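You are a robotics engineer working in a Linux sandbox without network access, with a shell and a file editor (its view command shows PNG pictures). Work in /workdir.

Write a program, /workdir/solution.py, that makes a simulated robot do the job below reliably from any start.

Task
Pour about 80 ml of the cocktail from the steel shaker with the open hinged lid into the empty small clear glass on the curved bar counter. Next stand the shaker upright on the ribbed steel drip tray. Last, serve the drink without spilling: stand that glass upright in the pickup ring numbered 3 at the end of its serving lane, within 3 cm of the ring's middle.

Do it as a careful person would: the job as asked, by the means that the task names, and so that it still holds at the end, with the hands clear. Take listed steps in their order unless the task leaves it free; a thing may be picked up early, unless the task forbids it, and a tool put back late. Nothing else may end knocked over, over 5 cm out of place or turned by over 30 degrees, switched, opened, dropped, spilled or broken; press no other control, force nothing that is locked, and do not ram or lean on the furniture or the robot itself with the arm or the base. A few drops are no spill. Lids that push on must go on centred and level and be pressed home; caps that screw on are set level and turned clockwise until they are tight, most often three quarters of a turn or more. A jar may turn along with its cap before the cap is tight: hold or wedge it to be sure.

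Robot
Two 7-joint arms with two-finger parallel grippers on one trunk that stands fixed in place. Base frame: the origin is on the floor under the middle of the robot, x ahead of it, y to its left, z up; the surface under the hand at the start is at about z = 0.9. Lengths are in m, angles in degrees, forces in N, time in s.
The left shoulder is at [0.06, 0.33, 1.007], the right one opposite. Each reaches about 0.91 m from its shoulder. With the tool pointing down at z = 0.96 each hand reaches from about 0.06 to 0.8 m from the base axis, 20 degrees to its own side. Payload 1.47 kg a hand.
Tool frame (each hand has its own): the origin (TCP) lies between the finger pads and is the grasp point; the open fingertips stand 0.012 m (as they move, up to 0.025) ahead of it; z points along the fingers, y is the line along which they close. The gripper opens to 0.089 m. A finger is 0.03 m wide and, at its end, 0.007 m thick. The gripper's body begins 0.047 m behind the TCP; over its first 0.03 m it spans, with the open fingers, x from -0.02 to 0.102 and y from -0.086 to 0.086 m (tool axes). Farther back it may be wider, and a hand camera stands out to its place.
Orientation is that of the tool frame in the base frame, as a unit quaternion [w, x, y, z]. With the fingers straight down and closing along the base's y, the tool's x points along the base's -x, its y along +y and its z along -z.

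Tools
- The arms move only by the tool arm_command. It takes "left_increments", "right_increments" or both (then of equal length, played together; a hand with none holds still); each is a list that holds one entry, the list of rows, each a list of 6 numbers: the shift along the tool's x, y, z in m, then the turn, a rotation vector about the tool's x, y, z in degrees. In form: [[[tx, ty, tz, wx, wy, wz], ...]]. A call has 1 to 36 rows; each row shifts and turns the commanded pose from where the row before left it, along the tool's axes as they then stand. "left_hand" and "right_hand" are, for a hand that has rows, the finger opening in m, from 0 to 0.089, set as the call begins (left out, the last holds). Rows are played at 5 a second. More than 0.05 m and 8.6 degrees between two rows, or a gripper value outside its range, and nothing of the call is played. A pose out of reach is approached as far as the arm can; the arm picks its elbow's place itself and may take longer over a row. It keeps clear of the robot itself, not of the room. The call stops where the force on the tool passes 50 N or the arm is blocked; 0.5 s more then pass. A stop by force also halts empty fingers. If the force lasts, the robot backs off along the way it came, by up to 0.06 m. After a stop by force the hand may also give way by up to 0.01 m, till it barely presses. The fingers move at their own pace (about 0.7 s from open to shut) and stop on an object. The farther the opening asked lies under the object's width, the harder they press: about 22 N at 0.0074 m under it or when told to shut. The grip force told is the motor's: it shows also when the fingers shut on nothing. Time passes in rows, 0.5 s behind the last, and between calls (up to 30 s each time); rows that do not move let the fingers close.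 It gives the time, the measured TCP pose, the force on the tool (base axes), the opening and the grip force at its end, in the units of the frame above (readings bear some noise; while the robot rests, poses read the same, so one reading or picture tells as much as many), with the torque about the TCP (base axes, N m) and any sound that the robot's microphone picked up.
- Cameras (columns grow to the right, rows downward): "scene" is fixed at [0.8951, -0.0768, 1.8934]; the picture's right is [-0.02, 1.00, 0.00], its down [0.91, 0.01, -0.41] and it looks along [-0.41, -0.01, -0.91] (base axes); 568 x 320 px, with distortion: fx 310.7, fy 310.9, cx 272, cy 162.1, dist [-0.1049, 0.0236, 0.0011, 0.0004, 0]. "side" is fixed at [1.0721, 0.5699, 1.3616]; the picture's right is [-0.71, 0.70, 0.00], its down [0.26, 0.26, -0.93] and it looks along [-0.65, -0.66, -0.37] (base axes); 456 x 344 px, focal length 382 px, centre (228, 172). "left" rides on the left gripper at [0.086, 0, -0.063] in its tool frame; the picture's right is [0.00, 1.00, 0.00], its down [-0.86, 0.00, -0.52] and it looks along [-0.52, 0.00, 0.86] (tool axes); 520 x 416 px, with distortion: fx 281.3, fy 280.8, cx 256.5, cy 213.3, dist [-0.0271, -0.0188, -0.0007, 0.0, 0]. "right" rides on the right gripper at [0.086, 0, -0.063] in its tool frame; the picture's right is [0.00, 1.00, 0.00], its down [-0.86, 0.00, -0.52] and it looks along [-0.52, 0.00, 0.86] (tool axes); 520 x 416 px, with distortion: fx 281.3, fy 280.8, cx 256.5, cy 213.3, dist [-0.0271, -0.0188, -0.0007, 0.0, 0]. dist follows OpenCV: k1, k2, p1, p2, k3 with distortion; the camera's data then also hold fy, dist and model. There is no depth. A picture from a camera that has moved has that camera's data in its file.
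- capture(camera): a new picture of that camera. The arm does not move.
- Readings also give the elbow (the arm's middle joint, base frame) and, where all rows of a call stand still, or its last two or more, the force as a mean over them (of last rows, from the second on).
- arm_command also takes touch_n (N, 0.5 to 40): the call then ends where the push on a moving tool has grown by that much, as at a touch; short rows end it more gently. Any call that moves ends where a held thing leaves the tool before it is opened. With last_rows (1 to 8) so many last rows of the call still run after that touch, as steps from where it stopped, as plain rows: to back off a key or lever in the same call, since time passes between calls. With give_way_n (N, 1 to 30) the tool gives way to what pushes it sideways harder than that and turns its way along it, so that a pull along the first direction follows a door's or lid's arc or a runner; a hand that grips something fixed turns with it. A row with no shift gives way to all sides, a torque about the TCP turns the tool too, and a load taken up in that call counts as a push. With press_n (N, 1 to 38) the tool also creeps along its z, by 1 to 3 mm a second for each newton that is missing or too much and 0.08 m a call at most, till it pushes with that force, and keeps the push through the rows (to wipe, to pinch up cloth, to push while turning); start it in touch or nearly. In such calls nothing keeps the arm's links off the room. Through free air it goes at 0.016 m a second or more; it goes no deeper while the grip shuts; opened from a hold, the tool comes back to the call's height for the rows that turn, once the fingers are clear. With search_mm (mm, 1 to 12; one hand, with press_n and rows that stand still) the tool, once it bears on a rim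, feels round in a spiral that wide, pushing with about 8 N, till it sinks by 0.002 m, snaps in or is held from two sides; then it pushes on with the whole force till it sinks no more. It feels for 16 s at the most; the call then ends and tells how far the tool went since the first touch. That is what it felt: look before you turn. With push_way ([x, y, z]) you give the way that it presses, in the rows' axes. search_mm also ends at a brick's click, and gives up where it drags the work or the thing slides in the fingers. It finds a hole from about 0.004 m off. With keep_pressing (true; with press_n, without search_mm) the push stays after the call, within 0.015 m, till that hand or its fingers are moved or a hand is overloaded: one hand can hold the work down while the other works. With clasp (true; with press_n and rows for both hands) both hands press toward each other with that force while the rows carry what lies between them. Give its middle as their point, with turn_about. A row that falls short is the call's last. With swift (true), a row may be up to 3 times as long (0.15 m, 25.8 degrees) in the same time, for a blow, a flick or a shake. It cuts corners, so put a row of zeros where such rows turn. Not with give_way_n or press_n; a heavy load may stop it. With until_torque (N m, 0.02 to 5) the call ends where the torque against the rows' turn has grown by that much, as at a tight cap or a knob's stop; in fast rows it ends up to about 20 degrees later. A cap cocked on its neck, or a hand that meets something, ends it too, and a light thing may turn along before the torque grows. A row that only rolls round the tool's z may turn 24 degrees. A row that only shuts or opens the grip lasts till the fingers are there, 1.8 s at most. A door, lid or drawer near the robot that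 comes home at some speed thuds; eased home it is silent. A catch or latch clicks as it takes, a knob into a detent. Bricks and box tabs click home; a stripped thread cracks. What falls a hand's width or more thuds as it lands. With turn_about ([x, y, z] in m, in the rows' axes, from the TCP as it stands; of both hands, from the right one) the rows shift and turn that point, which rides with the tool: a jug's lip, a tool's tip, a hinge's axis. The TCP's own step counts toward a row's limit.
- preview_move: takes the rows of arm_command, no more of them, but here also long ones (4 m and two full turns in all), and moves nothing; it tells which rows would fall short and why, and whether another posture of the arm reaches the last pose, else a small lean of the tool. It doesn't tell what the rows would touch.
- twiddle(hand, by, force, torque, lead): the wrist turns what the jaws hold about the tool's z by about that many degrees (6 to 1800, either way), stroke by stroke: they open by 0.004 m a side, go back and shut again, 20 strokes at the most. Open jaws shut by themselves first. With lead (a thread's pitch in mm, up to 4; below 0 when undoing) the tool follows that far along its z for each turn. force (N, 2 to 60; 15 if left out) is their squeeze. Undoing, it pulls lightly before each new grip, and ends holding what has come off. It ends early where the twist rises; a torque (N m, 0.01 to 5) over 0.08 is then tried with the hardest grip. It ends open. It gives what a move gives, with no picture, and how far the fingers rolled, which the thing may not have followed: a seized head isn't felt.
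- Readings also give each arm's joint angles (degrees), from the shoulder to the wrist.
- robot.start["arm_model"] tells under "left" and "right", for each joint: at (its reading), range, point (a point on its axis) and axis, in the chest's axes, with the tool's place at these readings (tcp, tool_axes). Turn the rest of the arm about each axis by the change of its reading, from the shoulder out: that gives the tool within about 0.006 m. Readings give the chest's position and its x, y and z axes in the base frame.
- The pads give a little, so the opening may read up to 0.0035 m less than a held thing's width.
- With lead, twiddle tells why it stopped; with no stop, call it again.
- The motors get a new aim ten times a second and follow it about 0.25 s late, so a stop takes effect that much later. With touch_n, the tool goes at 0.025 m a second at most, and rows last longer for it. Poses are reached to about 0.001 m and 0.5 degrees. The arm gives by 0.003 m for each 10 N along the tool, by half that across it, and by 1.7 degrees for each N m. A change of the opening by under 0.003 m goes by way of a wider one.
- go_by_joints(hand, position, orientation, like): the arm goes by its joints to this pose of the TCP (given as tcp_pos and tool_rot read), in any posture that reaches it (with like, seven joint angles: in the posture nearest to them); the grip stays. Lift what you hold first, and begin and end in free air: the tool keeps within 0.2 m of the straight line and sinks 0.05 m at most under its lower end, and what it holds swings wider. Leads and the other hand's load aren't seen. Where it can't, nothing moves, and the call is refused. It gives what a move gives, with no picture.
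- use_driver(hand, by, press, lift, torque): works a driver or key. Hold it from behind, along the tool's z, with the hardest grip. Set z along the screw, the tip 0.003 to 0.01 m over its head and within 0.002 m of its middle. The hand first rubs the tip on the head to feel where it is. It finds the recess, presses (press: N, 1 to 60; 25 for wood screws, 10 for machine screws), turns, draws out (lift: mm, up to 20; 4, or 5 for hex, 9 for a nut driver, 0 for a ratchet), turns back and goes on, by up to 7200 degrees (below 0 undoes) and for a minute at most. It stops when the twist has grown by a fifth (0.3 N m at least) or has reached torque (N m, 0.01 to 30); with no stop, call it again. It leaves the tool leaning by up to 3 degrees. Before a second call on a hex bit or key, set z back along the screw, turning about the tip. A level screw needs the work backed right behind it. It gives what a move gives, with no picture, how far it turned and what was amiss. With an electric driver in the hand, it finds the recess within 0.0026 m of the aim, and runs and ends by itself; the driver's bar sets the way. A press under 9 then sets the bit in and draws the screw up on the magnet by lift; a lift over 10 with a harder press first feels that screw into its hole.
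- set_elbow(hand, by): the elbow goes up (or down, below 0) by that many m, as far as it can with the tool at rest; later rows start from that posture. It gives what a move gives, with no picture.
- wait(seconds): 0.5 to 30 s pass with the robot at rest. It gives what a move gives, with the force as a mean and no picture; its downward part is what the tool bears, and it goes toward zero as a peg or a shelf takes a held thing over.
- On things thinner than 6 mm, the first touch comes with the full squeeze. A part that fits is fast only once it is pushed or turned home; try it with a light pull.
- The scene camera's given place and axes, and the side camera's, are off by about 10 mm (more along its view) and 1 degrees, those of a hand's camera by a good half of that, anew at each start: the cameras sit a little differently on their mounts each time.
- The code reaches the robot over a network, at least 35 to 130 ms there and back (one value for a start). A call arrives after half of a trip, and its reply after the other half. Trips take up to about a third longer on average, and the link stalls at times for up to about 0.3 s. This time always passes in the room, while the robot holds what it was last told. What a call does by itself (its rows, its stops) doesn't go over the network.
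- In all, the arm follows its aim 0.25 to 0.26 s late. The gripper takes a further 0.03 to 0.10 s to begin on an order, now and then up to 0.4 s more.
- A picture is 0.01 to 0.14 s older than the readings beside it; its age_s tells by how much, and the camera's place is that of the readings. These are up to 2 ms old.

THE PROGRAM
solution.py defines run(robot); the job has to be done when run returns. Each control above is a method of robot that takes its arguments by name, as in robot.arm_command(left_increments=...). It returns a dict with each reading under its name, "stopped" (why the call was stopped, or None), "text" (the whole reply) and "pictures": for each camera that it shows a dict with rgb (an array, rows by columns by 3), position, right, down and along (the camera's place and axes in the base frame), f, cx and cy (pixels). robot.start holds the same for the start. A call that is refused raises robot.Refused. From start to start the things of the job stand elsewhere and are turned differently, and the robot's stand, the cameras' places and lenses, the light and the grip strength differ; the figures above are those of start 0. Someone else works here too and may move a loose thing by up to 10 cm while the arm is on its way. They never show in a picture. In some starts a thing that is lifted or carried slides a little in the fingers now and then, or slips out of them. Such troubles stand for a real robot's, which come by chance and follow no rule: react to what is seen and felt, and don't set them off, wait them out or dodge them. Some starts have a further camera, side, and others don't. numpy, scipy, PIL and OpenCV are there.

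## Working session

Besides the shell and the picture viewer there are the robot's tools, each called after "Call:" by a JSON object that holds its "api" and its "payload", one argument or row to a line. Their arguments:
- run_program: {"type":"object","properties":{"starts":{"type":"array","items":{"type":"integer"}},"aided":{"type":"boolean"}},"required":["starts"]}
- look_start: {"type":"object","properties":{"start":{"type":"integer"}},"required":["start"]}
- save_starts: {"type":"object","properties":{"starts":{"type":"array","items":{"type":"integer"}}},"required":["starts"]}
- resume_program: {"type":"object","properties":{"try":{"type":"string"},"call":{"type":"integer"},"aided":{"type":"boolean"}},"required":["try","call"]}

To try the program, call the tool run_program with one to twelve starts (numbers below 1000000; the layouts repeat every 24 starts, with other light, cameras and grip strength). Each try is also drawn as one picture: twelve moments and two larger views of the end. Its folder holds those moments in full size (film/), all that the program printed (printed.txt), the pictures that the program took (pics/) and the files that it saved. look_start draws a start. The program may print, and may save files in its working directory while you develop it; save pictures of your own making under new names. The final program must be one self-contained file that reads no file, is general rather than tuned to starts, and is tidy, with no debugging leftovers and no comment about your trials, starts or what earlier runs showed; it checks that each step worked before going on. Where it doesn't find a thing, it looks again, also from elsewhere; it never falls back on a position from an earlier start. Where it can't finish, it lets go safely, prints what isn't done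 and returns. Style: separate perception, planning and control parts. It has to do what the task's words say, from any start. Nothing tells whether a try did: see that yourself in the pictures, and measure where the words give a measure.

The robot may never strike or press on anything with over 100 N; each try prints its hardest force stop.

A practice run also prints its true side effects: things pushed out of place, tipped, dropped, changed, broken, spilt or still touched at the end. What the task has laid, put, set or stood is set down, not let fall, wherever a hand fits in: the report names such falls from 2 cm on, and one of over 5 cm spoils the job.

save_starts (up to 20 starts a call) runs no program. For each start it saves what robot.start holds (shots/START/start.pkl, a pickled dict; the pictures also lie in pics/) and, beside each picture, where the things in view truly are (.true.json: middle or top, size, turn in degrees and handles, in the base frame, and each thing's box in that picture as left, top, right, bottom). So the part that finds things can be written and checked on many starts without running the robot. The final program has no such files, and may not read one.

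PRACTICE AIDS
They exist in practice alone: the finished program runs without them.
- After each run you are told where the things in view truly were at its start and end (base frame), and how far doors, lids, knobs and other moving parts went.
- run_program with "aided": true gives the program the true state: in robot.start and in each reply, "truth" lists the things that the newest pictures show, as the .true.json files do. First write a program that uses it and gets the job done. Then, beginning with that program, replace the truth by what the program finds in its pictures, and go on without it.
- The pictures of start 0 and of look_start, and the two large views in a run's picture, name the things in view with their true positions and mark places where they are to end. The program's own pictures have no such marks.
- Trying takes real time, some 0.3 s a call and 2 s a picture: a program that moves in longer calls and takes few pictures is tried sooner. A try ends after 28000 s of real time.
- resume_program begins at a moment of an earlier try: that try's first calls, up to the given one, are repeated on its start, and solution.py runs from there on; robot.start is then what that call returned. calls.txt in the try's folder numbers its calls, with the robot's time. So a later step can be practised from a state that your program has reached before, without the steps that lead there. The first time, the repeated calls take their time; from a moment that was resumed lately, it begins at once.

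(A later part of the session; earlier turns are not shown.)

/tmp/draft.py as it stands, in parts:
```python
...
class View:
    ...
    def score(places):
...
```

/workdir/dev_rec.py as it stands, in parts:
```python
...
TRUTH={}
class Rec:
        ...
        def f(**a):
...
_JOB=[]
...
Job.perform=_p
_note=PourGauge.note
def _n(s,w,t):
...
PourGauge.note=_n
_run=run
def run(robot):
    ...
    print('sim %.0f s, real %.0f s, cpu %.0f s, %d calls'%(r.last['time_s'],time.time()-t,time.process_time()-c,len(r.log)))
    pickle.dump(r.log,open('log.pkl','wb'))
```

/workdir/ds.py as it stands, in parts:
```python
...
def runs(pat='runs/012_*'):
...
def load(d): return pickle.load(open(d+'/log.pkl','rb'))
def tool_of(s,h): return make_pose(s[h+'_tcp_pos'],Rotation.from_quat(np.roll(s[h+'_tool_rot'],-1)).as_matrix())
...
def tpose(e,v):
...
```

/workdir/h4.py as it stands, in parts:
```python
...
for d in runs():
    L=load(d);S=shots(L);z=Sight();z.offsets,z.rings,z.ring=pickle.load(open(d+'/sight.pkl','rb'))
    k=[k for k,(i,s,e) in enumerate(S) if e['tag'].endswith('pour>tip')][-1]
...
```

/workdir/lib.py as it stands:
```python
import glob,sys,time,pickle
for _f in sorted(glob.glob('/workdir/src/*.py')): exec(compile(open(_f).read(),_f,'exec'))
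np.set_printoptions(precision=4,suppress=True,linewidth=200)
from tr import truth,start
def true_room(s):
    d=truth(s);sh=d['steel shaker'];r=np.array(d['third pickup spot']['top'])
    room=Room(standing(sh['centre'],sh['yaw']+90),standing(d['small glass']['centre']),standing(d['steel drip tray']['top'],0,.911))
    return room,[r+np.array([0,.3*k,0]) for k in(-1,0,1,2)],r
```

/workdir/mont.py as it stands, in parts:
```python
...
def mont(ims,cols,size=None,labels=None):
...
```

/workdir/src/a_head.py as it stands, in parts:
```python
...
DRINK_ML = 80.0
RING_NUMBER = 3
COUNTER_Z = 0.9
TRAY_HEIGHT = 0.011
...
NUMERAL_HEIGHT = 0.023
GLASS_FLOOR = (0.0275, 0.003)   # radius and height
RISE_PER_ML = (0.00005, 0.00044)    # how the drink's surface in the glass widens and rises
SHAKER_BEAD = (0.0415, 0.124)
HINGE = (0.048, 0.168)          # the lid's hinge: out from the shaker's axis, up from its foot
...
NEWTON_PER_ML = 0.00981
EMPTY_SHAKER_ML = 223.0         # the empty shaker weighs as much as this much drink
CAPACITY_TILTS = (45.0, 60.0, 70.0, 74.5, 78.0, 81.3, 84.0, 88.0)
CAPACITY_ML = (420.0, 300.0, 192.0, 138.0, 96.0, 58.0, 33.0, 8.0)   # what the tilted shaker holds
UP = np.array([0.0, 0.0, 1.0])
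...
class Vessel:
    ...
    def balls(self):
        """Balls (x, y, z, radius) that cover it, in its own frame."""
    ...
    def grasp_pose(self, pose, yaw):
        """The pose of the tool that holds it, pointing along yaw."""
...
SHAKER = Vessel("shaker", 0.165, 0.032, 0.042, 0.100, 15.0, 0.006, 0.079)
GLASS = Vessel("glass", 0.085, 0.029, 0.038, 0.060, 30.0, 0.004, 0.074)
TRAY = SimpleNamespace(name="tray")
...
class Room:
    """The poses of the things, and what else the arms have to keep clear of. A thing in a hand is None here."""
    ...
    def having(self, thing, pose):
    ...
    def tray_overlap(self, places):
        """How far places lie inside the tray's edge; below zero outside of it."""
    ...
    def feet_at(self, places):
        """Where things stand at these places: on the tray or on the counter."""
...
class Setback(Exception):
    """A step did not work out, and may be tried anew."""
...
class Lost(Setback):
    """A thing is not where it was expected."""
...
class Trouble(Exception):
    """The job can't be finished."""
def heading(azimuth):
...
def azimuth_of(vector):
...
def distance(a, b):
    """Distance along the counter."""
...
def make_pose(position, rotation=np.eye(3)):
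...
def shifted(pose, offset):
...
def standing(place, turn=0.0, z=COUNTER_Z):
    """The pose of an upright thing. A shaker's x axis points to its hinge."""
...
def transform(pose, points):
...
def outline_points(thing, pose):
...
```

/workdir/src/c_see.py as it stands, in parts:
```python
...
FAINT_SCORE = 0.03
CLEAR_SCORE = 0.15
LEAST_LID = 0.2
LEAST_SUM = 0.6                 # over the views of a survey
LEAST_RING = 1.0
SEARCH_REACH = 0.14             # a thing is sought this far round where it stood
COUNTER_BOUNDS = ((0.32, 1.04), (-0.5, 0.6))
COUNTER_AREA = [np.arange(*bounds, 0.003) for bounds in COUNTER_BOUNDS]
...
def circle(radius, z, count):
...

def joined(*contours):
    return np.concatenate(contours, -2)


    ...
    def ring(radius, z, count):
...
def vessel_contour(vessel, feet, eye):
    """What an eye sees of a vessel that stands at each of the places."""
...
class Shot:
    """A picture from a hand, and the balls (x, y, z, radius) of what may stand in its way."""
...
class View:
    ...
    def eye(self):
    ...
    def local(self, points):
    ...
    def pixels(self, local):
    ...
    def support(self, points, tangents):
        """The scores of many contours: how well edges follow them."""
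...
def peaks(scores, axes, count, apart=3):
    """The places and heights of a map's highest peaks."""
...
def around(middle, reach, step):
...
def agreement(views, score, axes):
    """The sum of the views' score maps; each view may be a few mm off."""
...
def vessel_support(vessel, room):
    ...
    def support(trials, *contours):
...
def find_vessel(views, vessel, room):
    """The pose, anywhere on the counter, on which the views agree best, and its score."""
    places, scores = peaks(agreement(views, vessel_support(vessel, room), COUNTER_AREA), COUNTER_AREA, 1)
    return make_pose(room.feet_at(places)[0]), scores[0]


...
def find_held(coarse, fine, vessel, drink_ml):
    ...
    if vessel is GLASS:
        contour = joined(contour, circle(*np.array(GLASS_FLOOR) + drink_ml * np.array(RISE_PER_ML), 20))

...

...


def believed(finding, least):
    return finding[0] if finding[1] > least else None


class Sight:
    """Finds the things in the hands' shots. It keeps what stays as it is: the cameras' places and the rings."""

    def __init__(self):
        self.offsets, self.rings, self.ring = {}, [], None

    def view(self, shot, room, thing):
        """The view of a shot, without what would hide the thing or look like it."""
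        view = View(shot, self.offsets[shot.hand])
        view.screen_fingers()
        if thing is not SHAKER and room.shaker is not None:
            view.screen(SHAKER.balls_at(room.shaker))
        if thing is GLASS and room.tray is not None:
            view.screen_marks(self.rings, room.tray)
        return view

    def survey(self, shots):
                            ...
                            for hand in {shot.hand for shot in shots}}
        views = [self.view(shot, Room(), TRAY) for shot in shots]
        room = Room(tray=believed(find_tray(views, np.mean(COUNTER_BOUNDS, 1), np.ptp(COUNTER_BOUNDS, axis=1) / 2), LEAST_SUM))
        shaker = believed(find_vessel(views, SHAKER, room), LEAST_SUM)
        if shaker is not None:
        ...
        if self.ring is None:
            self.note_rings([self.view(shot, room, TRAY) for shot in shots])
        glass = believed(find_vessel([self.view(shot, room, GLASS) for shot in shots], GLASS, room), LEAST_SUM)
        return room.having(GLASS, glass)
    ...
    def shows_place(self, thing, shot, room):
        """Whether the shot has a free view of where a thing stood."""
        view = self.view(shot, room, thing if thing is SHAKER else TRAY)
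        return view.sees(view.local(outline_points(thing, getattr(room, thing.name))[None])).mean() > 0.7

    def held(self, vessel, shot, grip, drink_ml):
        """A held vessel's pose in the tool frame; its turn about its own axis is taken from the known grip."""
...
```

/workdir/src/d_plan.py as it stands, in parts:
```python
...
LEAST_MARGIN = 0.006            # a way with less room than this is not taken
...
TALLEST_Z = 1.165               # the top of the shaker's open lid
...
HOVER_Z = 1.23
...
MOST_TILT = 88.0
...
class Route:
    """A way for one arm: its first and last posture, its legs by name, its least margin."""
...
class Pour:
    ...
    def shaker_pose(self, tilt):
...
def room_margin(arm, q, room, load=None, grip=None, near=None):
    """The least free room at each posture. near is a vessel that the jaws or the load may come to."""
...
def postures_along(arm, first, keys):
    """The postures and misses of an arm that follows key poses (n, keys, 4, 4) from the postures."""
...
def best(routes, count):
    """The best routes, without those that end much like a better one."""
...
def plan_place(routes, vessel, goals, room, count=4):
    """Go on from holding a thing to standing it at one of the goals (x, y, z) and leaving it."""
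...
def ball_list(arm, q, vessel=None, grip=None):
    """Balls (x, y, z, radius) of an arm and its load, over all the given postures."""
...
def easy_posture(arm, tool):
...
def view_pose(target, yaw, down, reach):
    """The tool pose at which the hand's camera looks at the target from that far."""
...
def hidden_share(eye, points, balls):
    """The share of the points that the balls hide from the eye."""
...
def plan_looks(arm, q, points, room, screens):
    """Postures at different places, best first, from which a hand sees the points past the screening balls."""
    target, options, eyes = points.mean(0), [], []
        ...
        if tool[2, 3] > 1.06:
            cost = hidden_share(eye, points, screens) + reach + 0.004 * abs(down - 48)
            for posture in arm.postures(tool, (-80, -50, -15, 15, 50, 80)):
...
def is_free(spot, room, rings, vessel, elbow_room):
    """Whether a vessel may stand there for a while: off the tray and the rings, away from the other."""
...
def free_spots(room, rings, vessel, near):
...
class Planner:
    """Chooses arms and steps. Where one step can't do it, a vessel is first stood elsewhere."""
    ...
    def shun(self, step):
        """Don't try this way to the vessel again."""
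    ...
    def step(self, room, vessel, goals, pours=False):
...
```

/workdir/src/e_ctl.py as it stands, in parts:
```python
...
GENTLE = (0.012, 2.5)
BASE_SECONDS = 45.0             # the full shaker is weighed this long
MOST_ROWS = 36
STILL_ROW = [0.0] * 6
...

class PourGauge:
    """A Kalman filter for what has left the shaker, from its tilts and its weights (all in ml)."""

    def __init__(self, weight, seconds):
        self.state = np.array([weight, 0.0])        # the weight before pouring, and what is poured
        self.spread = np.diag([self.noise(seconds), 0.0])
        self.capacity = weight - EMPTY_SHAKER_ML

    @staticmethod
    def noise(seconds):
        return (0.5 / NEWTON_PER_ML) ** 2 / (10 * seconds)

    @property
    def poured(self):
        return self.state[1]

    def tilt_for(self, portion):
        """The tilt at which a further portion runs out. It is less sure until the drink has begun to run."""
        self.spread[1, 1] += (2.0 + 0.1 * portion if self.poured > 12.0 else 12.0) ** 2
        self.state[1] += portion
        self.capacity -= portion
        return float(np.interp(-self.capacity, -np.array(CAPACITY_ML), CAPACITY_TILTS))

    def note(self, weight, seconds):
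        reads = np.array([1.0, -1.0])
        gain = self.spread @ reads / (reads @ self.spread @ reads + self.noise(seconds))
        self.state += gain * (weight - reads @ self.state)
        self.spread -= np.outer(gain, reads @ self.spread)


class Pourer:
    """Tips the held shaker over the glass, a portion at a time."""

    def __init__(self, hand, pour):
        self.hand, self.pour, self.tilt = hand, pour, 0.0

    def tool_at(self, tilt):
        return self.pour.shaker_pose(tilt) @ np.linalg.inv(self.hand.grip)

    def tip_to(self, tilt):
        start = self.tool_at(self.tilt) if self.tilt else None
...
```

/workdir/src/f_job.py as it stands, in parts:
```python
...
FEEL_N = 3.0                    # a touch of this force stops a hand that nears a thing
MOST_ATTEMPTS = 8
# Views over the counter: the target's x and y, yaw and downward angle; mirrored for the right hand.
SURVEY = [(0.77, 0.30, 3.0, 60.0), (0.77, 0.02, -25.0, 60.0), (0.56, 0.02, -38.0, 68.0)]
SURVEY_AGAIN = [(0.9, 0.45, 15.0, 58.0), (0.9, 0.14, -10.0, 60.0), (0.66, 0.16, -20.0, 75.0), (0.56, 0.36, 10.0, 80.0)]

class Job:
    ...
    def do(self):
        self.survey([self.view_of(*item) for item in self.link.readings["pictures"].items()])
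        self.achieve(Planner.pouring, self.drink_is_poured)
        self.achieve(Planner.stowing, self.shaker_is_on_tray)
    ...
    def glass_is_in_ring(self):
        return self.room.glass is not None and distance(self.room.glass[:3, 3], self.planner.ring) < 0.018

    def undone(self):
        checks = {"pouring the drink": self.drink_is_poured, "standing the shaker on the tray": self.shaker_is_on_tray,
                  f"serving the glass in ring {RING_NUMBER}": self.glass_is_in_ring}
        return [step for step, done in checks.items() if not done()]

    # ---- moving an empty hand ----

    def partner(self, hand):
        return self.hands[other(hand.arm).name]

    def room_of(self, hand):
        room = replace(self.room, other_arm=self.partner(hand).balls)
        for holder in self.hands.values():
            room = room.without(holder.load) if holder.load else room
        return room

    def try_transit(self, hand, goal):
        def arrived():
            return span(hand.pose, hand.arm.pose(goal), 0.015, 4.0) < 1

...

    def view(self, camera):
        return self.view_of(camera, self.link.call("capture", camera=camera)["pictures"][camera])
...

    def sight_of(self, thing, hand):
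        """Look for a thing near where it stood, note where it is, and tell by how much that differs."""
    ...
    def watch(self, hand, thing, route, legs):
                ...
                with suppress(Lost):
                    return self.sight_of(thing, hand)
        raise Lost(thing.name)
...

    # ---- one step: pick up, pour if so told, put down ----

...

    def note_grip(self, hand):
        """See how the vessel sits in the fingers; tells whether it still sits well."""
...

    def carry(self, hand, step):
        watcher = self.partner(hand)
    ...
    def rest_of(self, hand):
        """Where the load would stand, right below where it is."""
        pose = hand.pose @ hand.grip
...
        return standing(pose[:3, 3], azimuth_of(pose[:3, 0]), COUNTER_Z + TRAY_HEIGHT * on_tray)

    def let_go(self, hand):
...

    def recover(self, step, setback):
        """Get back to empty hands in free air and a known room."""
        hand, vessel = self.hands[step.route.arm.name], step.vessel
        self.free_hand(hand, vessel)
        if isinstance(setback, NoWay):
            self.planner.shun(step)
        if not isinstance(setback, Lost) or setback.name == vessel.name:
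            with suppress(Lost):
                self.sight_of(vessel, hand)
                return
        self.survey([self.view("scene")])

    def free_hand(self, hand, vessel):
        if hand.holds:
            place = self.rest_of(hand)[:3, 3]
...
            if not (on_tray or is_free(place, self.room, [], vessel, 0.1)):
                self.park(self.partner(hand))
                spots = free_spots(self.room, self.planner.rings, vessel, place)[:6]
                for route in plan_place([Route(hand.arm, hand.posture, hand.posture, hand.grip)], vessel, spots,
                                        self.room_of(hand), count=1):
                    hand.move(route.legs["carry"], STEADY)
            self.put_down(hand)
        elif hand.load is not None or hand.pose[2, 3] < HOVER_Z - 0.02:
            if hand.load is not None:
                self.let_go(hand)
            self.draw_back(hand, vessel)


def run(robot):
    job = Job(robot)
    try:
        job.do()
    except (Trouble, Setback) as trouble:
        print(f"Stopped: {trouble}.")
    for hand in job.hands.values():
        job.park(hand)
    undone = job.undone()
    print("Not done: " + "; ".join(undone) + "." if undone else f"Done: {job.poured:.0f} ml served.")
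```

```bash
cd /workdir && python - <<'E'
def cut(s,a,b,new=''):
    i=s.index(a);j=s.index(b,i+1) if b else len(s);return s[:i]+new+s[j:]
def rep(s,a,b):
    assert a in s,a
    return s.replace(a,b)
p='src/a_head.py';s=open(p).read()
s=rep(s,"RISE_PER_ML = (0.00005, 0.00044)    # how the drink's surface in the glass widens and rises\n","GLASS_BOTTOM = (0.028, 0.008)   # the same for its inside\n")
s=rep(s,"GLASS_FLOOR = (0.0275, 0.003)   # radius and height","GLASS_FLOOR = (0.0275, 0.003)   # radius and height of the circle that shows at the glass's foot")
s=rep(s,"GLASS_BOTTOM = (0.028, 0.008)   # the same for its inside\n","GLASS_BOTTOM = (0.028, 0.008)   # radius and height of its inner bottom\n")
open(p,'w').write(s)

p='src/c_see.py';s=open(p).read()
s=rep(s,'''def joined(*contours):''','''def drink_surface(ml, count):
    """The edge of so much drink in the glass."""
    bottom, z = GLASS_BOTTOM
    radius = np.cbrt(bottom ** 3 + 3e-6 * ml * GLASS.slope / np.pi)
    return circle(radius, z + (radius - bottom) / GLASS.slope, count)


def joined(*contours):''')
s=rep(s,"circle(*np.array(GLASS_FLOOR) + drink_ml * np.array(RISE_PER_ML), 20))","drink_surface(drink_ml, 20) if drink_ml else circle(*GLASS_FLOOR, 20))")
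s=rep(s,'''    places, scores = peaks(agreement(views, vessel_support(vessel, room), COUNTER_AREA), COUNTER_AREA, 1)
    return make_pose(room.feet_at(places)[0]), scores[0]''','''    places, scores = peaks(agreement(views, vessel_support(vessel, room), COUNTER_AREA), COUNTER_AREA, 2, 21)
    return make_pose(room.feet_at(places)[0]), scores[0] - max(scores[1], 0.0)''')
s=rep(s,"on which the views agree best, and its score.","on which the views agree best, and its lead over the next best.")
s=rep(s,"believed(find_vessel(views, SHAKER, room), LEAST_SUM)","believed(find_vessel(views, SHAKER, room), LEAST_LEAD)")
s=rep(s,"GLASS, room), LEAST_SUM)","GLASS, room), LEAST_LEAD)")
s=rep(s,"LEAST_RING = 1.0\n","LEAST_LEAD = 0.5\nLEAST_RING = 1.0\n")
s=rep(s,'''def believed(''','''def find_level(view, glass, amounts):
    """Which of the amounts of drink the glass shows, and the score."""
    surfaces = np.stack([drink_surface(ml, 60) for ml in amounts], 1)
    scores = view.support(surfaces[0] + glass[:3, 3], surfaces[1])
    k = scores.argmax()
    return amounts[k], scores[k] * (0 < k < len(amounts) - 1)


def believed(''')
s=rep(s,'''    def held(self,''','''    def level(self, shot, room, about_ml):
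        """The amount of drink in the glass, if its surface shows near the expected level."""
        return believed(find_level(self.view(shot, room, None), room.glass, around(about_ml, 18.0, 0.5)), LEAST_LEVEL)

    def held(self,''')
s=rep(s,"LEAST_LID = 0.2\n","LEAST_LID = 0.2\nLEAST_LEVEL = 0.2\n")
s=s.replace("Room(), TRAY)","Room(), None)").replace("self.view(shot, room, TRAY) for","self.view(shot, room, None) for").replace("thing if thing is SHAKER else TRAY)","None)")
open(p,'w').write(s)

p='src/d_plan.py';s=open(p).read()
s=rep(s,"cost = hidden_share(eye, points, screens) + reach","cost = 0.5 * sum(hidden_share(eye, points, balls) for balls in screens) + reach")
s=rep(s,"sees the points past the screening balls.","sees the points past each set of balls.")
open(p,'w').write(s)

p='src/e_ctl.py';s=open(p).read()
s=rep(s,"BASE_SECONDS = 45.0             # the full shaker is weighed this long\n","")
s=cut(s,'class PourGauge',None,'''class PourGauge:
    """A Kalman filter for what has left the shaker, from its tilts, its weights and the level in the glass (in ml)."""

    def __init__(self, weight, seconds, poured):
        self.state = np.array([poured, weight + poured, 0.0])   # poured, the first weight, how far off the level reads
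        self.spread = np.diag([0.0, self.weight_noise(seconds), 3.5 ** 2])
        self.capacity, self.running = weight - EMPTY_SHAKER_ML, False

    @staticmethod
    def weight_noise(seconds):
        return (0.5 / NEWTON_PER_ML) ** 2 / (10 * seconds)

    @property
    def poured(self):
        return self.state[0]

    def tilt_for(self, portion):
        """The tilt at which a further portion runs out. It is less sure until the drink has begun to run."""
        self.spread[0, 0] += (2.5 + 0.2 * portion if self.running else 12.0) ** 2
        self.state[0] += portion
        self.capacity -= portion
        return float(np.interp(-self.capacity, -np.array(CAPACITY_ML), CAPACITY_TILTS))

    def note(self, reads, reading, noise):
        gain = self.spread @ reads / (reads @ self.spread @ reads + noise)
        self.state += gain * (reading - reads @ self.state)
        self.spread -= np.outer(gain, reads @ self.spread)

    def note_weight(self, weight, seconds):
        self.note(np.array([-1.0, 1.0, 0.0]), weight, self.weight_noise(seconds))
        self.running = self.poured > 15.0

    def note_level(self, amount):
        self.note(np.array([1.0, 0.0, 1.0]), amount, 1.5 ** 2)


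class Pourer:
    """Tips the held shaker over the glass, a portion at a time."""

    def __init__(self, hand, pour, gauge):
        self.hand, self.pour, self.gauge, self.tilt = hand, pour, gauge, 0.0

    @property
    def finished(self):
        return self.gauge.poured > DRINK_ML - 3.0 or self.tilt >= MOST_TILT - 2.5

    def tool_at(self, tilt):
        return self.pour.shaker_pose(tilt) @ np.linalg.inv(self.hand.grip)

    def tip_to(self, tilt):
        start = self.tool_at(self.tilt) if self.tilt else None
        tilts, self.tilt = np.linspace(self.tilt, tilt, int(abs(tilt - self.tilt) / 3) + 2), tilt
        self.hand.move([self.tool_at(t) for t in tilts], GENTLE, start)

    def nod_to(self, tilt):
        """Dip a little past the tilt and come back to it, so that even a small portion gets running."""
        start, poses = self.tool_at(self.tilt), np.array([self.tool_at(tilt + dip) for dip in (1.0, 2.5, 1.0, 0.0)])
        self.tilt = tilt
        self.hand.check(self.hand.play(increments(start, poses)), poses[-1])

    def add_portion(self):
        """Pour about half of what is missing, let it run out, and weigh the shaker."""
        tilt = min(self.gauge.tilt_for(max(0.52 * (DRINK_ML - self.gauge.poured), 3.0)), MOST_TILT - 2.5)
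        if tilt - self.tilt > 2.0:
            self.tip_to(tilt - 1.0)
        self.nod_to(tilt)
        self.hand.weigh(6.0)
        self.gauge.note_weight(self.hand.weigh(15.0), 15.0)
''')
open(p,'w').write(s)

p='src/f_job.py';s=open(p).read()
s=rep(s,"MOST_ATTEMPTS = 8\n","""MOST_ATTEMPTS = 8
TARE_SECONDS = 45.0             # the full shaker is weighed this long
SHORT_OF_RING = 0.007           # the glass is aimed this far before the ring's middle, at the lane's very end
""")
s=rep(s,'''        self.survey([self.view_of(*item) for item in self.link.readings["pictures"].items()])
''','''        pictures = self.link.readings["pictures"]
        self.survey([self.shot_of(hand, pictures[name]) for name, hand in self.hands.items()], [SURVEY, SURVEY_AGAIN])
''')
s=rep(s,"self.planner.ring) < 0.018","self.planner.ring) < 0.013")
s=cut(s,'    def undone','    # ---- moving an empty','''    def undone(self):
        checks = {"pouring the drink": self.drink_is_poured, "standing the shaker on the tray": self.shaker_is_on_tray,
                  f"serving the glass in ring {RING_NUMBER}": self.glass_is_in_ring}
        return [step for step, done in checks.items() if self.planner is None or not done()]

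    def wind_up(self):
        """Stand down what is still held, and take both hands out of the way."""
        for hand in self.hands.values():
            with suppress(Setback):
                self.free_hand(hand)
            if hand.holds:
                with suppress(Setback):
                    self.put_down(hand)
        for hand in self.hands.values():
            if not hand.holds:
                with suppress(Setback):
                    self.park(hand)

''')
s=cut(s,'    def view(self','    # ---- one step','''    def shot(self, hand):
        return self.shot_of(hand, self.link.call("capture", camera=hand.name)["pictures"][hand.name])

    def shot_of(self, hand, picture):
        return Shot(hand.name, picture, self.partner(hand).balls)

    def look_over(self, places):
        """Shots of the counter from both hands."""
        shots = []
        for hand in self.hands.values():
            with suppress(NoWay):
                self.park(self.partner(hand))
            for x, y, yaw, down in places:
                target, reach = np.array([x, y * hand.arm.side, COUNTER_Z]), 0.46 / np.sin(np.radians(down))
                goal = easy_posture(hand.arm, view_pose(target, yaw * hand.arm.side, down, reach))
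                if goal is not None and self.try_transit(hand, goal):
                    shots.append(self.shot(hand))
        return shots

    def survey(self, shots, rounds):
        """Find all things anywhere on the counter, with further rounds of views while one is missing."""
        self.room = replace(self.room, unseen_z=TALLEST_Z)
        for places in rounds:
            shots += self.look_over(places)
            room = self.sight.survey(shots)
            found = {"shaker": room.shaker, "glass": room.glass, "tray": room.tray, "ring": self.sight.ring}
            missing = [name for name, pose in found.items() if pose is None]
            if not missing:
                self.room = room
                self.planner = Planner([ring[:3, 3] for ring in self.sight.rings],
                                       transform(self.sight.ring, [(-SHORT_OF_RING, 0.0, 0.0)])[0])
                return
        self.room = replace(self.room, shaker=room.shaker, glass=room.glass)
        raise Trouble("not found: " + ", ".join(missing))

    def locate(self, thing, shot, least):
        """Find a thing near where it stood, note where it is, and tell by how much that differs."""
        pose = self.sight.find(thing, shot, self.standing_things(), least)
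        if pose is None:
            raise Lost(thing.name)
        shift = distance(pose[:3, 3], getattr(self.room, thing.name)[:3, 3])
        self.room = self.room.having(thing, pose)
        return shift

    def look_at(self, thing, hand):
        return self.locate(thing, self.shot(hand), FAINT_SCORE)

    def watch(self, hand, thing, route, legs):
        """Look at a thing with the free hand, from out of the way of the other arm's coming legs."""
        worker = self.partner(hand)
        first, whole = (postures_along(worker.arm, worker.posture[None],
                                       np.array([sum((route.legs[name] for name in names), [])]))[0][0]
                        for names in (legs[:1], legs))
        moments = (worker.posture, worker.posture, first[-1], whole[(len(first) + len(whole)) // 2])
        screens = [ball_list(worker.arm, q, worker.load, worker.grip) for q in moments]
        swept = ball_list(worker.arm, np.vstack([worker.posture, whole[::2], whole[-1]]), worker.load, worker.grip)
        room = replace(self.room_of(hand), other_arm=swept)
        points = outline_points(thing, getattr(room, thing.name))
        for rank, goal in enumerate(islice(plan_looks(hand.arm, hand.posture, points, room, screens), 5)):
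            if self.try_transit(hand, goal) and room_margin(hand.arm, hand.posture, room) > LEAST_MARGIN:
                with suppress(Lost):
                    return self.locate(thing, self.shot(hand), max(CLEAR_SCORE - 0.04 * rank, FAINT_SCORE))
        raise Lost(thing.name)

    def has_moved(self, thing, hand):
        """A further look, which the working arm may block."""
        shot = self.shot(hand)
        if not self.sight.shows_place(thing, shot, self.standing_things()):
            return False
        try:
            return self.locate(thing, shot, FAINT_SCORE) > MOVED
        except Lost:
            return True

''')
s=cut(s,'    def room_of','    def try_transit','''    def standing_things(self):
        return replace(self.room, **{hand.load.name: None for hand in self.hands.values() if hand.load})

    def room_of(self, hand):
        return replace(self.standing_things(), other_arm=self.partner(hand).balls)

''')
s=s.replace("self.sight_of(","self.look_at(")
s=cut(s,'    def note_grip','    def carry(','''    def seen_grip(self, hand):
        return self.sight.held(hand.load, self.shot(hand), hand.grip, self.poured)

    def check_grip(self, hand, keep=False):
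        """See how the vessel sits in the fingers. With keep, the known grip stays as long as it sits well."""
        seen, proper = self.seen_grip(hand), np.linalg.inv(hand.load.grasp_pose(np.eye(4), 0.0))
        lean = np.degrees(np.arccos(min(seen[:3, 2] @ proper[:3, 2], 1.0)))
        slid = lean > 9.0 or abs((seen[:3, 3] - proper[:3, 3]) @ proper[:3, 2]) > 0.011
        if not keep:
            hand.grip = seen
        if slid:
            raise Setback(f"the {hand.load.name} has slid in the fingers")

    def pour(self, hand, step):
        watcher = self.partner(hand)
        for _ in range(4):
            if distance(self.room.glass[:3, 3], self.planner.ring) < 0.05:
                raise Setback("the empty glass stands in its ring")
            route = self.plan_holding(hand, step, pours=True)
            if self.watch(watcher, GLASS, route, ("bring", "tip")) > MOVED:
                continue
            hand.move(route.legs["bring"], STEADY)
            gauge = PourGauge(hand.weigh(TARE_SECONDS), TARE_SECONDS, self.poured)
            self.check_grip(hand)
            if not self.has_moved(GLASS, watcher) and self.tip(Pourer(hand, replace(route.pour, glass=self.room.glass), gauge)):
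                return self.check_grip(hand)
        raise Setback("the glass does not stay in its place")

    def tip(self, pourer):
        """Pour, unless the glass is moved in the last moment; the shaker comes back upright in any case."""
        hand, watcher, gauge = pourer.hand, self.partner(pourer.hand), pourer.gauge
        try:
            pourer.tip_to(50.0)
            if self.has_moved(GLASS, watcher):
                return False
            while not pourer.finished:
                self.check_grip(hand, keep=True)
                pourer.add_portion()
                level = self.sight.level(self.shot(watcher), self.standing_things(), gauge.poured)
                if level is not None and gauge.poured > 30.0:
                    gauge.note_level(level)
        finally:
            self.poured = gauge.poured
            pourer.tip_to(0.0)
        if not self.drink_is_poured():
            raise Trouble("the shaker gives no more")
        return True

''')
s=rep(s,'''        pose = hand.pose @ hand.grip
        on_tray = self.room.tray_overlap(pose[:3, 3]) > 0
        return standing(pose[:3, 3], azimuth_of(pose[:3, 0]), COUNTER_Z + TRAY_HEIGHT * on_tray)
''','''        pose = hand.pose @ hand.grip
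        return standing(pose[:3, 3], azimuth_of(pose[:3, 0]), self.room.feet_at(pose[None, :3, 3])[0, 2])
''')
s=cut(s,'    def recover',None,'''    def recover(self, step, setback):
        """Get back to empty hands in free air and a known room."""
        hand, vessel = self.hands[step.route.arm.name], step.vessel
        self.free_hand(hand)
        if hand.pose[2, 3] < HOVER_Z - 0.02:
            self.draw_back(hand, vessel)
        if isinstance(setback, NoWay):
            self.planner.shun(step)
        if not isinstance(setback, Lost) or setback.name == vessel.name:
            with suppress(Lost):
                self.look_at(vessel, hand)
                return
        self.survey([], [SURVEY + SURVEY_AGAIN])

    def free_hand(self, hand):
        """Stand the load down where it is or at a free spot nearby."""
        vessel = hand.load
        if hand.holds:
            hand.grip = self.seen_grip(hand)
            place = self.rest_of(hand)[:3, 3]
            on_tray = vessel is SHAKER and self.drink_is_poured() and self.room.tray_overlap(place) > 0.04
            if not (on_tray or is_free(place, self.room, [], vessel, 0.1)):
                self.park(self.partner(hand))
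                spots = free_spots(self.room, self.planner.rings, vessel, place)[:6]
                for route in plan_place([Route(hand.arm, hand.posture, hand.posture, hand.grip)], vessel, spots,
                                        self.room_of(hand), count=1):
                    hand.move(route.legs["carry"], STEADY)
            self.put_down(hand)
        elif vessel is not None:
            self.let_go(hand)
            self.draw_back(hand, vessel)


def run(robot):
    job = Job(robot)
    try:
        job.do()
    except (Trouble, Setback) as trouble:
        print(f"Stopped: {trouble}.")
    job.wind_up()
    undone = job.undone()
    print("Not done: " + "; ".join(undone) + "." if undone else f"Done: {job.poured:.0f} ml served.")
''')
open(p,'w').write(s)

s=open('dev_rec.py').read()
s=cut(s,"_note=PourGauge.note","_run=run",'''_note=PourGauge.note_weight
def _n(s,w,t):
    a=s.poured;_note(s,w,t);print('  gauge w0 %.0f: expected %.0f, weighed %.0f -> %.0f'%(s.state[1],a,s.state[1]-w,s.poured))
PourGauge.note_weight=_n
_notel=PourGauge.note_level
def _l(s,a):
    _notel(s,a);print('  level %.1f -> %.1f (bias %.1f)'%(a,s.poured,s.state[2]))
PourGauge.note_level=_l
_bel=believed
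SCORES=[]
def believed(f,least):
    t=traceback.extract_stack(limit=2)[0].name;r=_bel(f,least)
    if _JOB: SCORES.append((len(_JOB[0].link.robot.log)-1,t,float(f[1]),least,f[0]))
    if r is None or t=='survey': print('  score' if r is not None else '  LOW',_JOB and len(_JOB[0].link.robot.log)-1,t,'%.2f'%f[1])
    return r
''')
s=s.replace("pickle.dump(r.log,open('log.pkl','wb'))","pickle.dump(r.log,open('log.pkl','wb'));pickle.dump(SCORES,open('scores.pkl','wb'));z=_JOB[0].sight;pickle.dump((z.offsets,z.rings,z.ring),open('sight.pkl','wb'))")
open('dev_rec.py','w').write(s)
open('dev_aided.py','w').write('''class Sight:
    offsets={}
    def true(s,v):
        if v is TRAY:
            t=TRUTH['steel drip tray'];return standing(t.get('top',t.get('centre')),t['yaw']+90,.911)
        t=TRUTH['steel shaker' if v is SHAKER else 'small glass'];return standing(t['centre'],t['yaw']+90,t['foot_top_z'][0])
    def survey(s,shots):
        r=np.array(TRUTH['third pickup spot']['top']);s.ring=standing(r);s.rings=[standing(r+np.array([0,.3*k,0])) for k in(-1,0,1,2)]
        return Room(s.true(SHAKER),s.true(GLASS),s.true(TRAY))
    def find(s,v,shot,room,least): return s.true(v)
    def shows_place(s,*a): return True
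    def level(s,*a): return None
    def held(s,v,shot,grip,ml): return grip
''')
E
cat > s2.py <<'E'
from ds import *
import lib
SC=[];_b=believed
def bel(f,least): SC.append(float(f[1]));return _b(f,least)
lib.believed=bel
rng=np.random.default_rng(0);N=0
for d in runs(sys.argv[2])[int(sys.argv[1])::2]:
    L=load(d);S=shots(L);z=Sight();z.offsets,z.rings,z.ring=pickle.load(open(d+'/sight.pkl','rb'));o=d[-3:]+':';t=time.time();n=0
    for i,s,e in S:
        if 'sight_of' not in e['tag'] and 'look_at' not in e['tag']: continue
        j=e['job'];ld=[x[0] for x in j['loads'].values() if x[0]];room=Room(*[None if v.name in ld else tpose(e,v) for v in(SHAKER,GLASS,TRAY)])
        if 'carry' in e['tag']: v=TRAY
        elif 'pour' in e['tag']: v=GLASS
        else: v=min((SHAKER,GLASS),key=lambda v:distance(tpose(e,v)[:3,3],tool_of(e['state'],s.hand)[:3,3]+.08*tool_of(e['state'],s.hand)[:3,2]))
        T=getattr(room,v.name);o+=' '+v.name[0]+str(i)
        for mv in(0.005,.08):
            r2=room.having(v,shifted(T,heading(rng.uniform(0,360))*mv));SC.clear();P=z.find(v,s,r2,FAINT_SCORE);n+=1
            o+='[%s %.2f]'%('-' if P is None else '%.0f'%(1000*distance(P[:3,3],T[:3,3])),SC[0]) if P is None or distance(P[:3,3],T[:3,3])>.006 or mv<.01 and SC[0]<.15 else '.'
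    print(o,'t%.1f'%((time.time()-t)/n),flush=True)
E
export OMP_NUM_THREADS=1; python s2.py 0 'runs/012_*' > o0.txt 2>&1 & python s2.py 1 'runs/012_*' > o1.txt 2>&1; wait; cat o0.txt o1.txt
```

```text
100: s33.. s35.. s37.. s39.. s41.. s43.. s45.. g53[3 0.11][- 0.01] g58[4 0.07][- 0.01] g60[- -0.00][- 0.00] t78.. t81.. s86.. g96.. g98.. g100.. g102.. g104.. g106.. g108.. g110.. g121.. t0.5
103: s30.. s32.. s34.. s37.. s39.. s41.. s43.. s46.. s48.. s50.. s52.. s55.. s57.. s59.. s61.. s64.. s66.. s68.. s70.. s72.. s74.. s76.[6 0.29] s78.. g87[6 0.08][- -0.07] g92[7 0.12][76 0.05] g94[6 0.14][- -0.00] t112.. t115.. s120.. g131.. g133.. g135.. g137.. g139.. g141.. g143.. g145.. g156[1 0.14][- -0.00] t0.4
107: g28.. g30.. g32.. g34.. g36.. g38.. g40.. g42.. g53.. s61.. s63.. s65.. s67.. s69.. s71.. s73.. g83.. g88.. g90.. t108.. t111.. s116.. g123.. g125.. g127.. g129.. g131.. g133.. g135.. g137.. g148[1 0.07][- -0.05] t0.4
117: g30.. g32.. g34.. g36.. g38.. g40.. g42.. g44.. g55.. s63.. s65.. s67.. s69.. s71.. s73[7 0.52][7 0.40] s75.. g84[7 0.20][12 0.07] g89.. g91[4 0.14][- -0.02] t109.. t112.. s117.. g125.. g127.. g129.. g131.. g133.. g135.. g137.. g139.. g150[4 0.05][- -0.10] t0.5
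t97: s35.. s37.. s39.. s41.. s43.. s45.. s47.. g55.. g60.. g62[6 0.11][- -0.07] t83.. t86[8 0.28][8 0.28] s91.. g99.. g101.. g103.. g105.. g107.. g109.. g111.. g113.. g124[17 0.06][- -0.04] t0.4
t99: g32.. g34.. g36.. g38.. g40.. g42.. g44.. g46.. g57.. s59.. s61.. s63.. s65.. s67.. s69.. s71.. g81.. g86.. g88.. t104.. t107.. s112.. g119.. g121.. g123.. g125.. g127.. g129.. g131.. g133.. g144[2 0.06][- -0.08] t0.8
102: s34.. s35.. s39.. s41.. s43.. s45.. s47.. s49.. s51.. g59.. g64[4 0.04][- -0.05] g66[3 0.09][- -0.00] t83.. t86.. s91.. g99.. g101.. g103.. g105.. g107.. g109.. g111.. g113.. g124.. t0.6
104: g29.. g31.. g33.. g35.. g37.. g39.. g41.. g43.. g54.. s61.. s63.. s65.. s67.. s69.. s71.. s73.. s82.. g86.. g88.. g90.. g92.. g94.. g96.. g98.. g100.. g111.[- 0.03] s114.. s116.. s118.. s121.. s122.. s124.. s126.. s128.. s130.. s132.. s134.. g142.[- 0.01] g147.. g149.[- 0.00] t168.. t171.. s176.. g181.. g183.. g185.. g187.. g189.. g191.. g193.. g195.. g206[2 0.04][- -0.08] t0.4
108: g30[3 0.12][- -0.04] g32[3 0.12][- -0.03] g34[3 0.09][- -0.07] g36[3 0.13][- -0.02] g38[1 0.14][- -0.02] g40.. g42.. g44.. g46.. g48.. g50.. g52.. g54.. g56.. g58.. g69.. s73.. s75.. s77.. s79.. s81.. s83.. s85.. g93.. g98.. g100.. t122[8 0.46][8 0.46] t125[11 0.39][11 0.39] s130.. g139.. g141.. g143.. g145.. g147.. g149.. g151.. g153.. g164[2 0.12][- 0.01] t0.4
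t96: g28.. g30.. g32.. g34.. g36.. g38.. g40.. g42.. g53.. s58.. s60.. s62.. s64.. s66.. s68.. s70.. g79.. s88.. s95.. s97.. s99.. s101.. s103.. s105.. s107.. s116.. s118.. s120.. s122.. s124.. s126.. s128.. s130.. g139.. g144.. g146.. t167[9 0.32][9 0.32] t170.. s175.. g184.. g186.. g188.. g190.. g192.. g194.. g196.. g198.. g209[- -0.00][- -0.06] t0.7
t98: s30.. s32.. s34.. s36.. s38.. s40.. s42.. g51.. g56.. g58.. t80.. t83.. s88.. g95.. g97.. g99.. g101.. g103.. g105.. g107.. g109.. g120[5 0.04][- -0.10] t0.5
```

```bash
cd /workdir && cat > s3.py <<'E'
from ds import *;from cam import gam;from mont import *
ims=[];lab=[]
for a in sys.argv[1:]:
    r,i=a.split(':');d=glob.glob('runs/'+r)[0];L=load(d);z=Sight();z.offsets,z.rings,z.ring=pickle.load(open(d+'/sight.pkl','rb'))
    _,s,e=[x for x in shots(L) if x[0]==int(i)][0];ld=[x[0] for x in e['job']['loads'].values() if x[0]];room=Room(*[None if v.name in ld else tpose(e,v) for v in(SHAKER,GLASS,TRAY)])
    f=z.view(s,room,GLASS);P=room.glass
    u,v=f.pixels(f.local(P[:3,3]+UP*.045));u,v=int(u),int(v);cr=lambda x:cv2.resize(np.pad(x,((70,70),(70,70),(0,0)))[v:v+140,u:u+140],None,fx=2.6,fy=2.6,interpolation=cv2.INTER_CUBIC)
    im=cr(gam(f.rgb,.8));E=f.edges;hs=np.dstack([(np.degrees(np.arctan2(E[...,1],E[...,0]))%360/2),np.full(E.shape[:2],255),np.clip(np.hypot(E[...,0],E[...,1])*230,0,255)]).astype(np.uint8)
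    e2=cv2.cvtColor(hs,cv2.COLOR_HSV2BGR);e2[f.depth<np.linalg.norm(f.eye-P[:3,3])-.05]=90;e2=cr(e2)
    for a_,b in zip(*[x[0] for x in f.pixels(f.local(vessel_contour(GLASS,P[None,:3,3],f.eye)[0]))]): cv2.circle(e2,(int((a_-u+70.5)*2.6),int((b-v+70.5)*2.6)),1,(255,255,255),-1)
    ims+=[im,e2];lab+=[a,'']
cv2.imwrite('v/a.png',mont(ims,4,labels=lab))
E
OMP_NUM_THREADS=1 python s3.py '012*108:30' '012*100:53' '012*103:87' '012*104:142' '012*96:209' '012*97:124'
```

```text
(no output)
```

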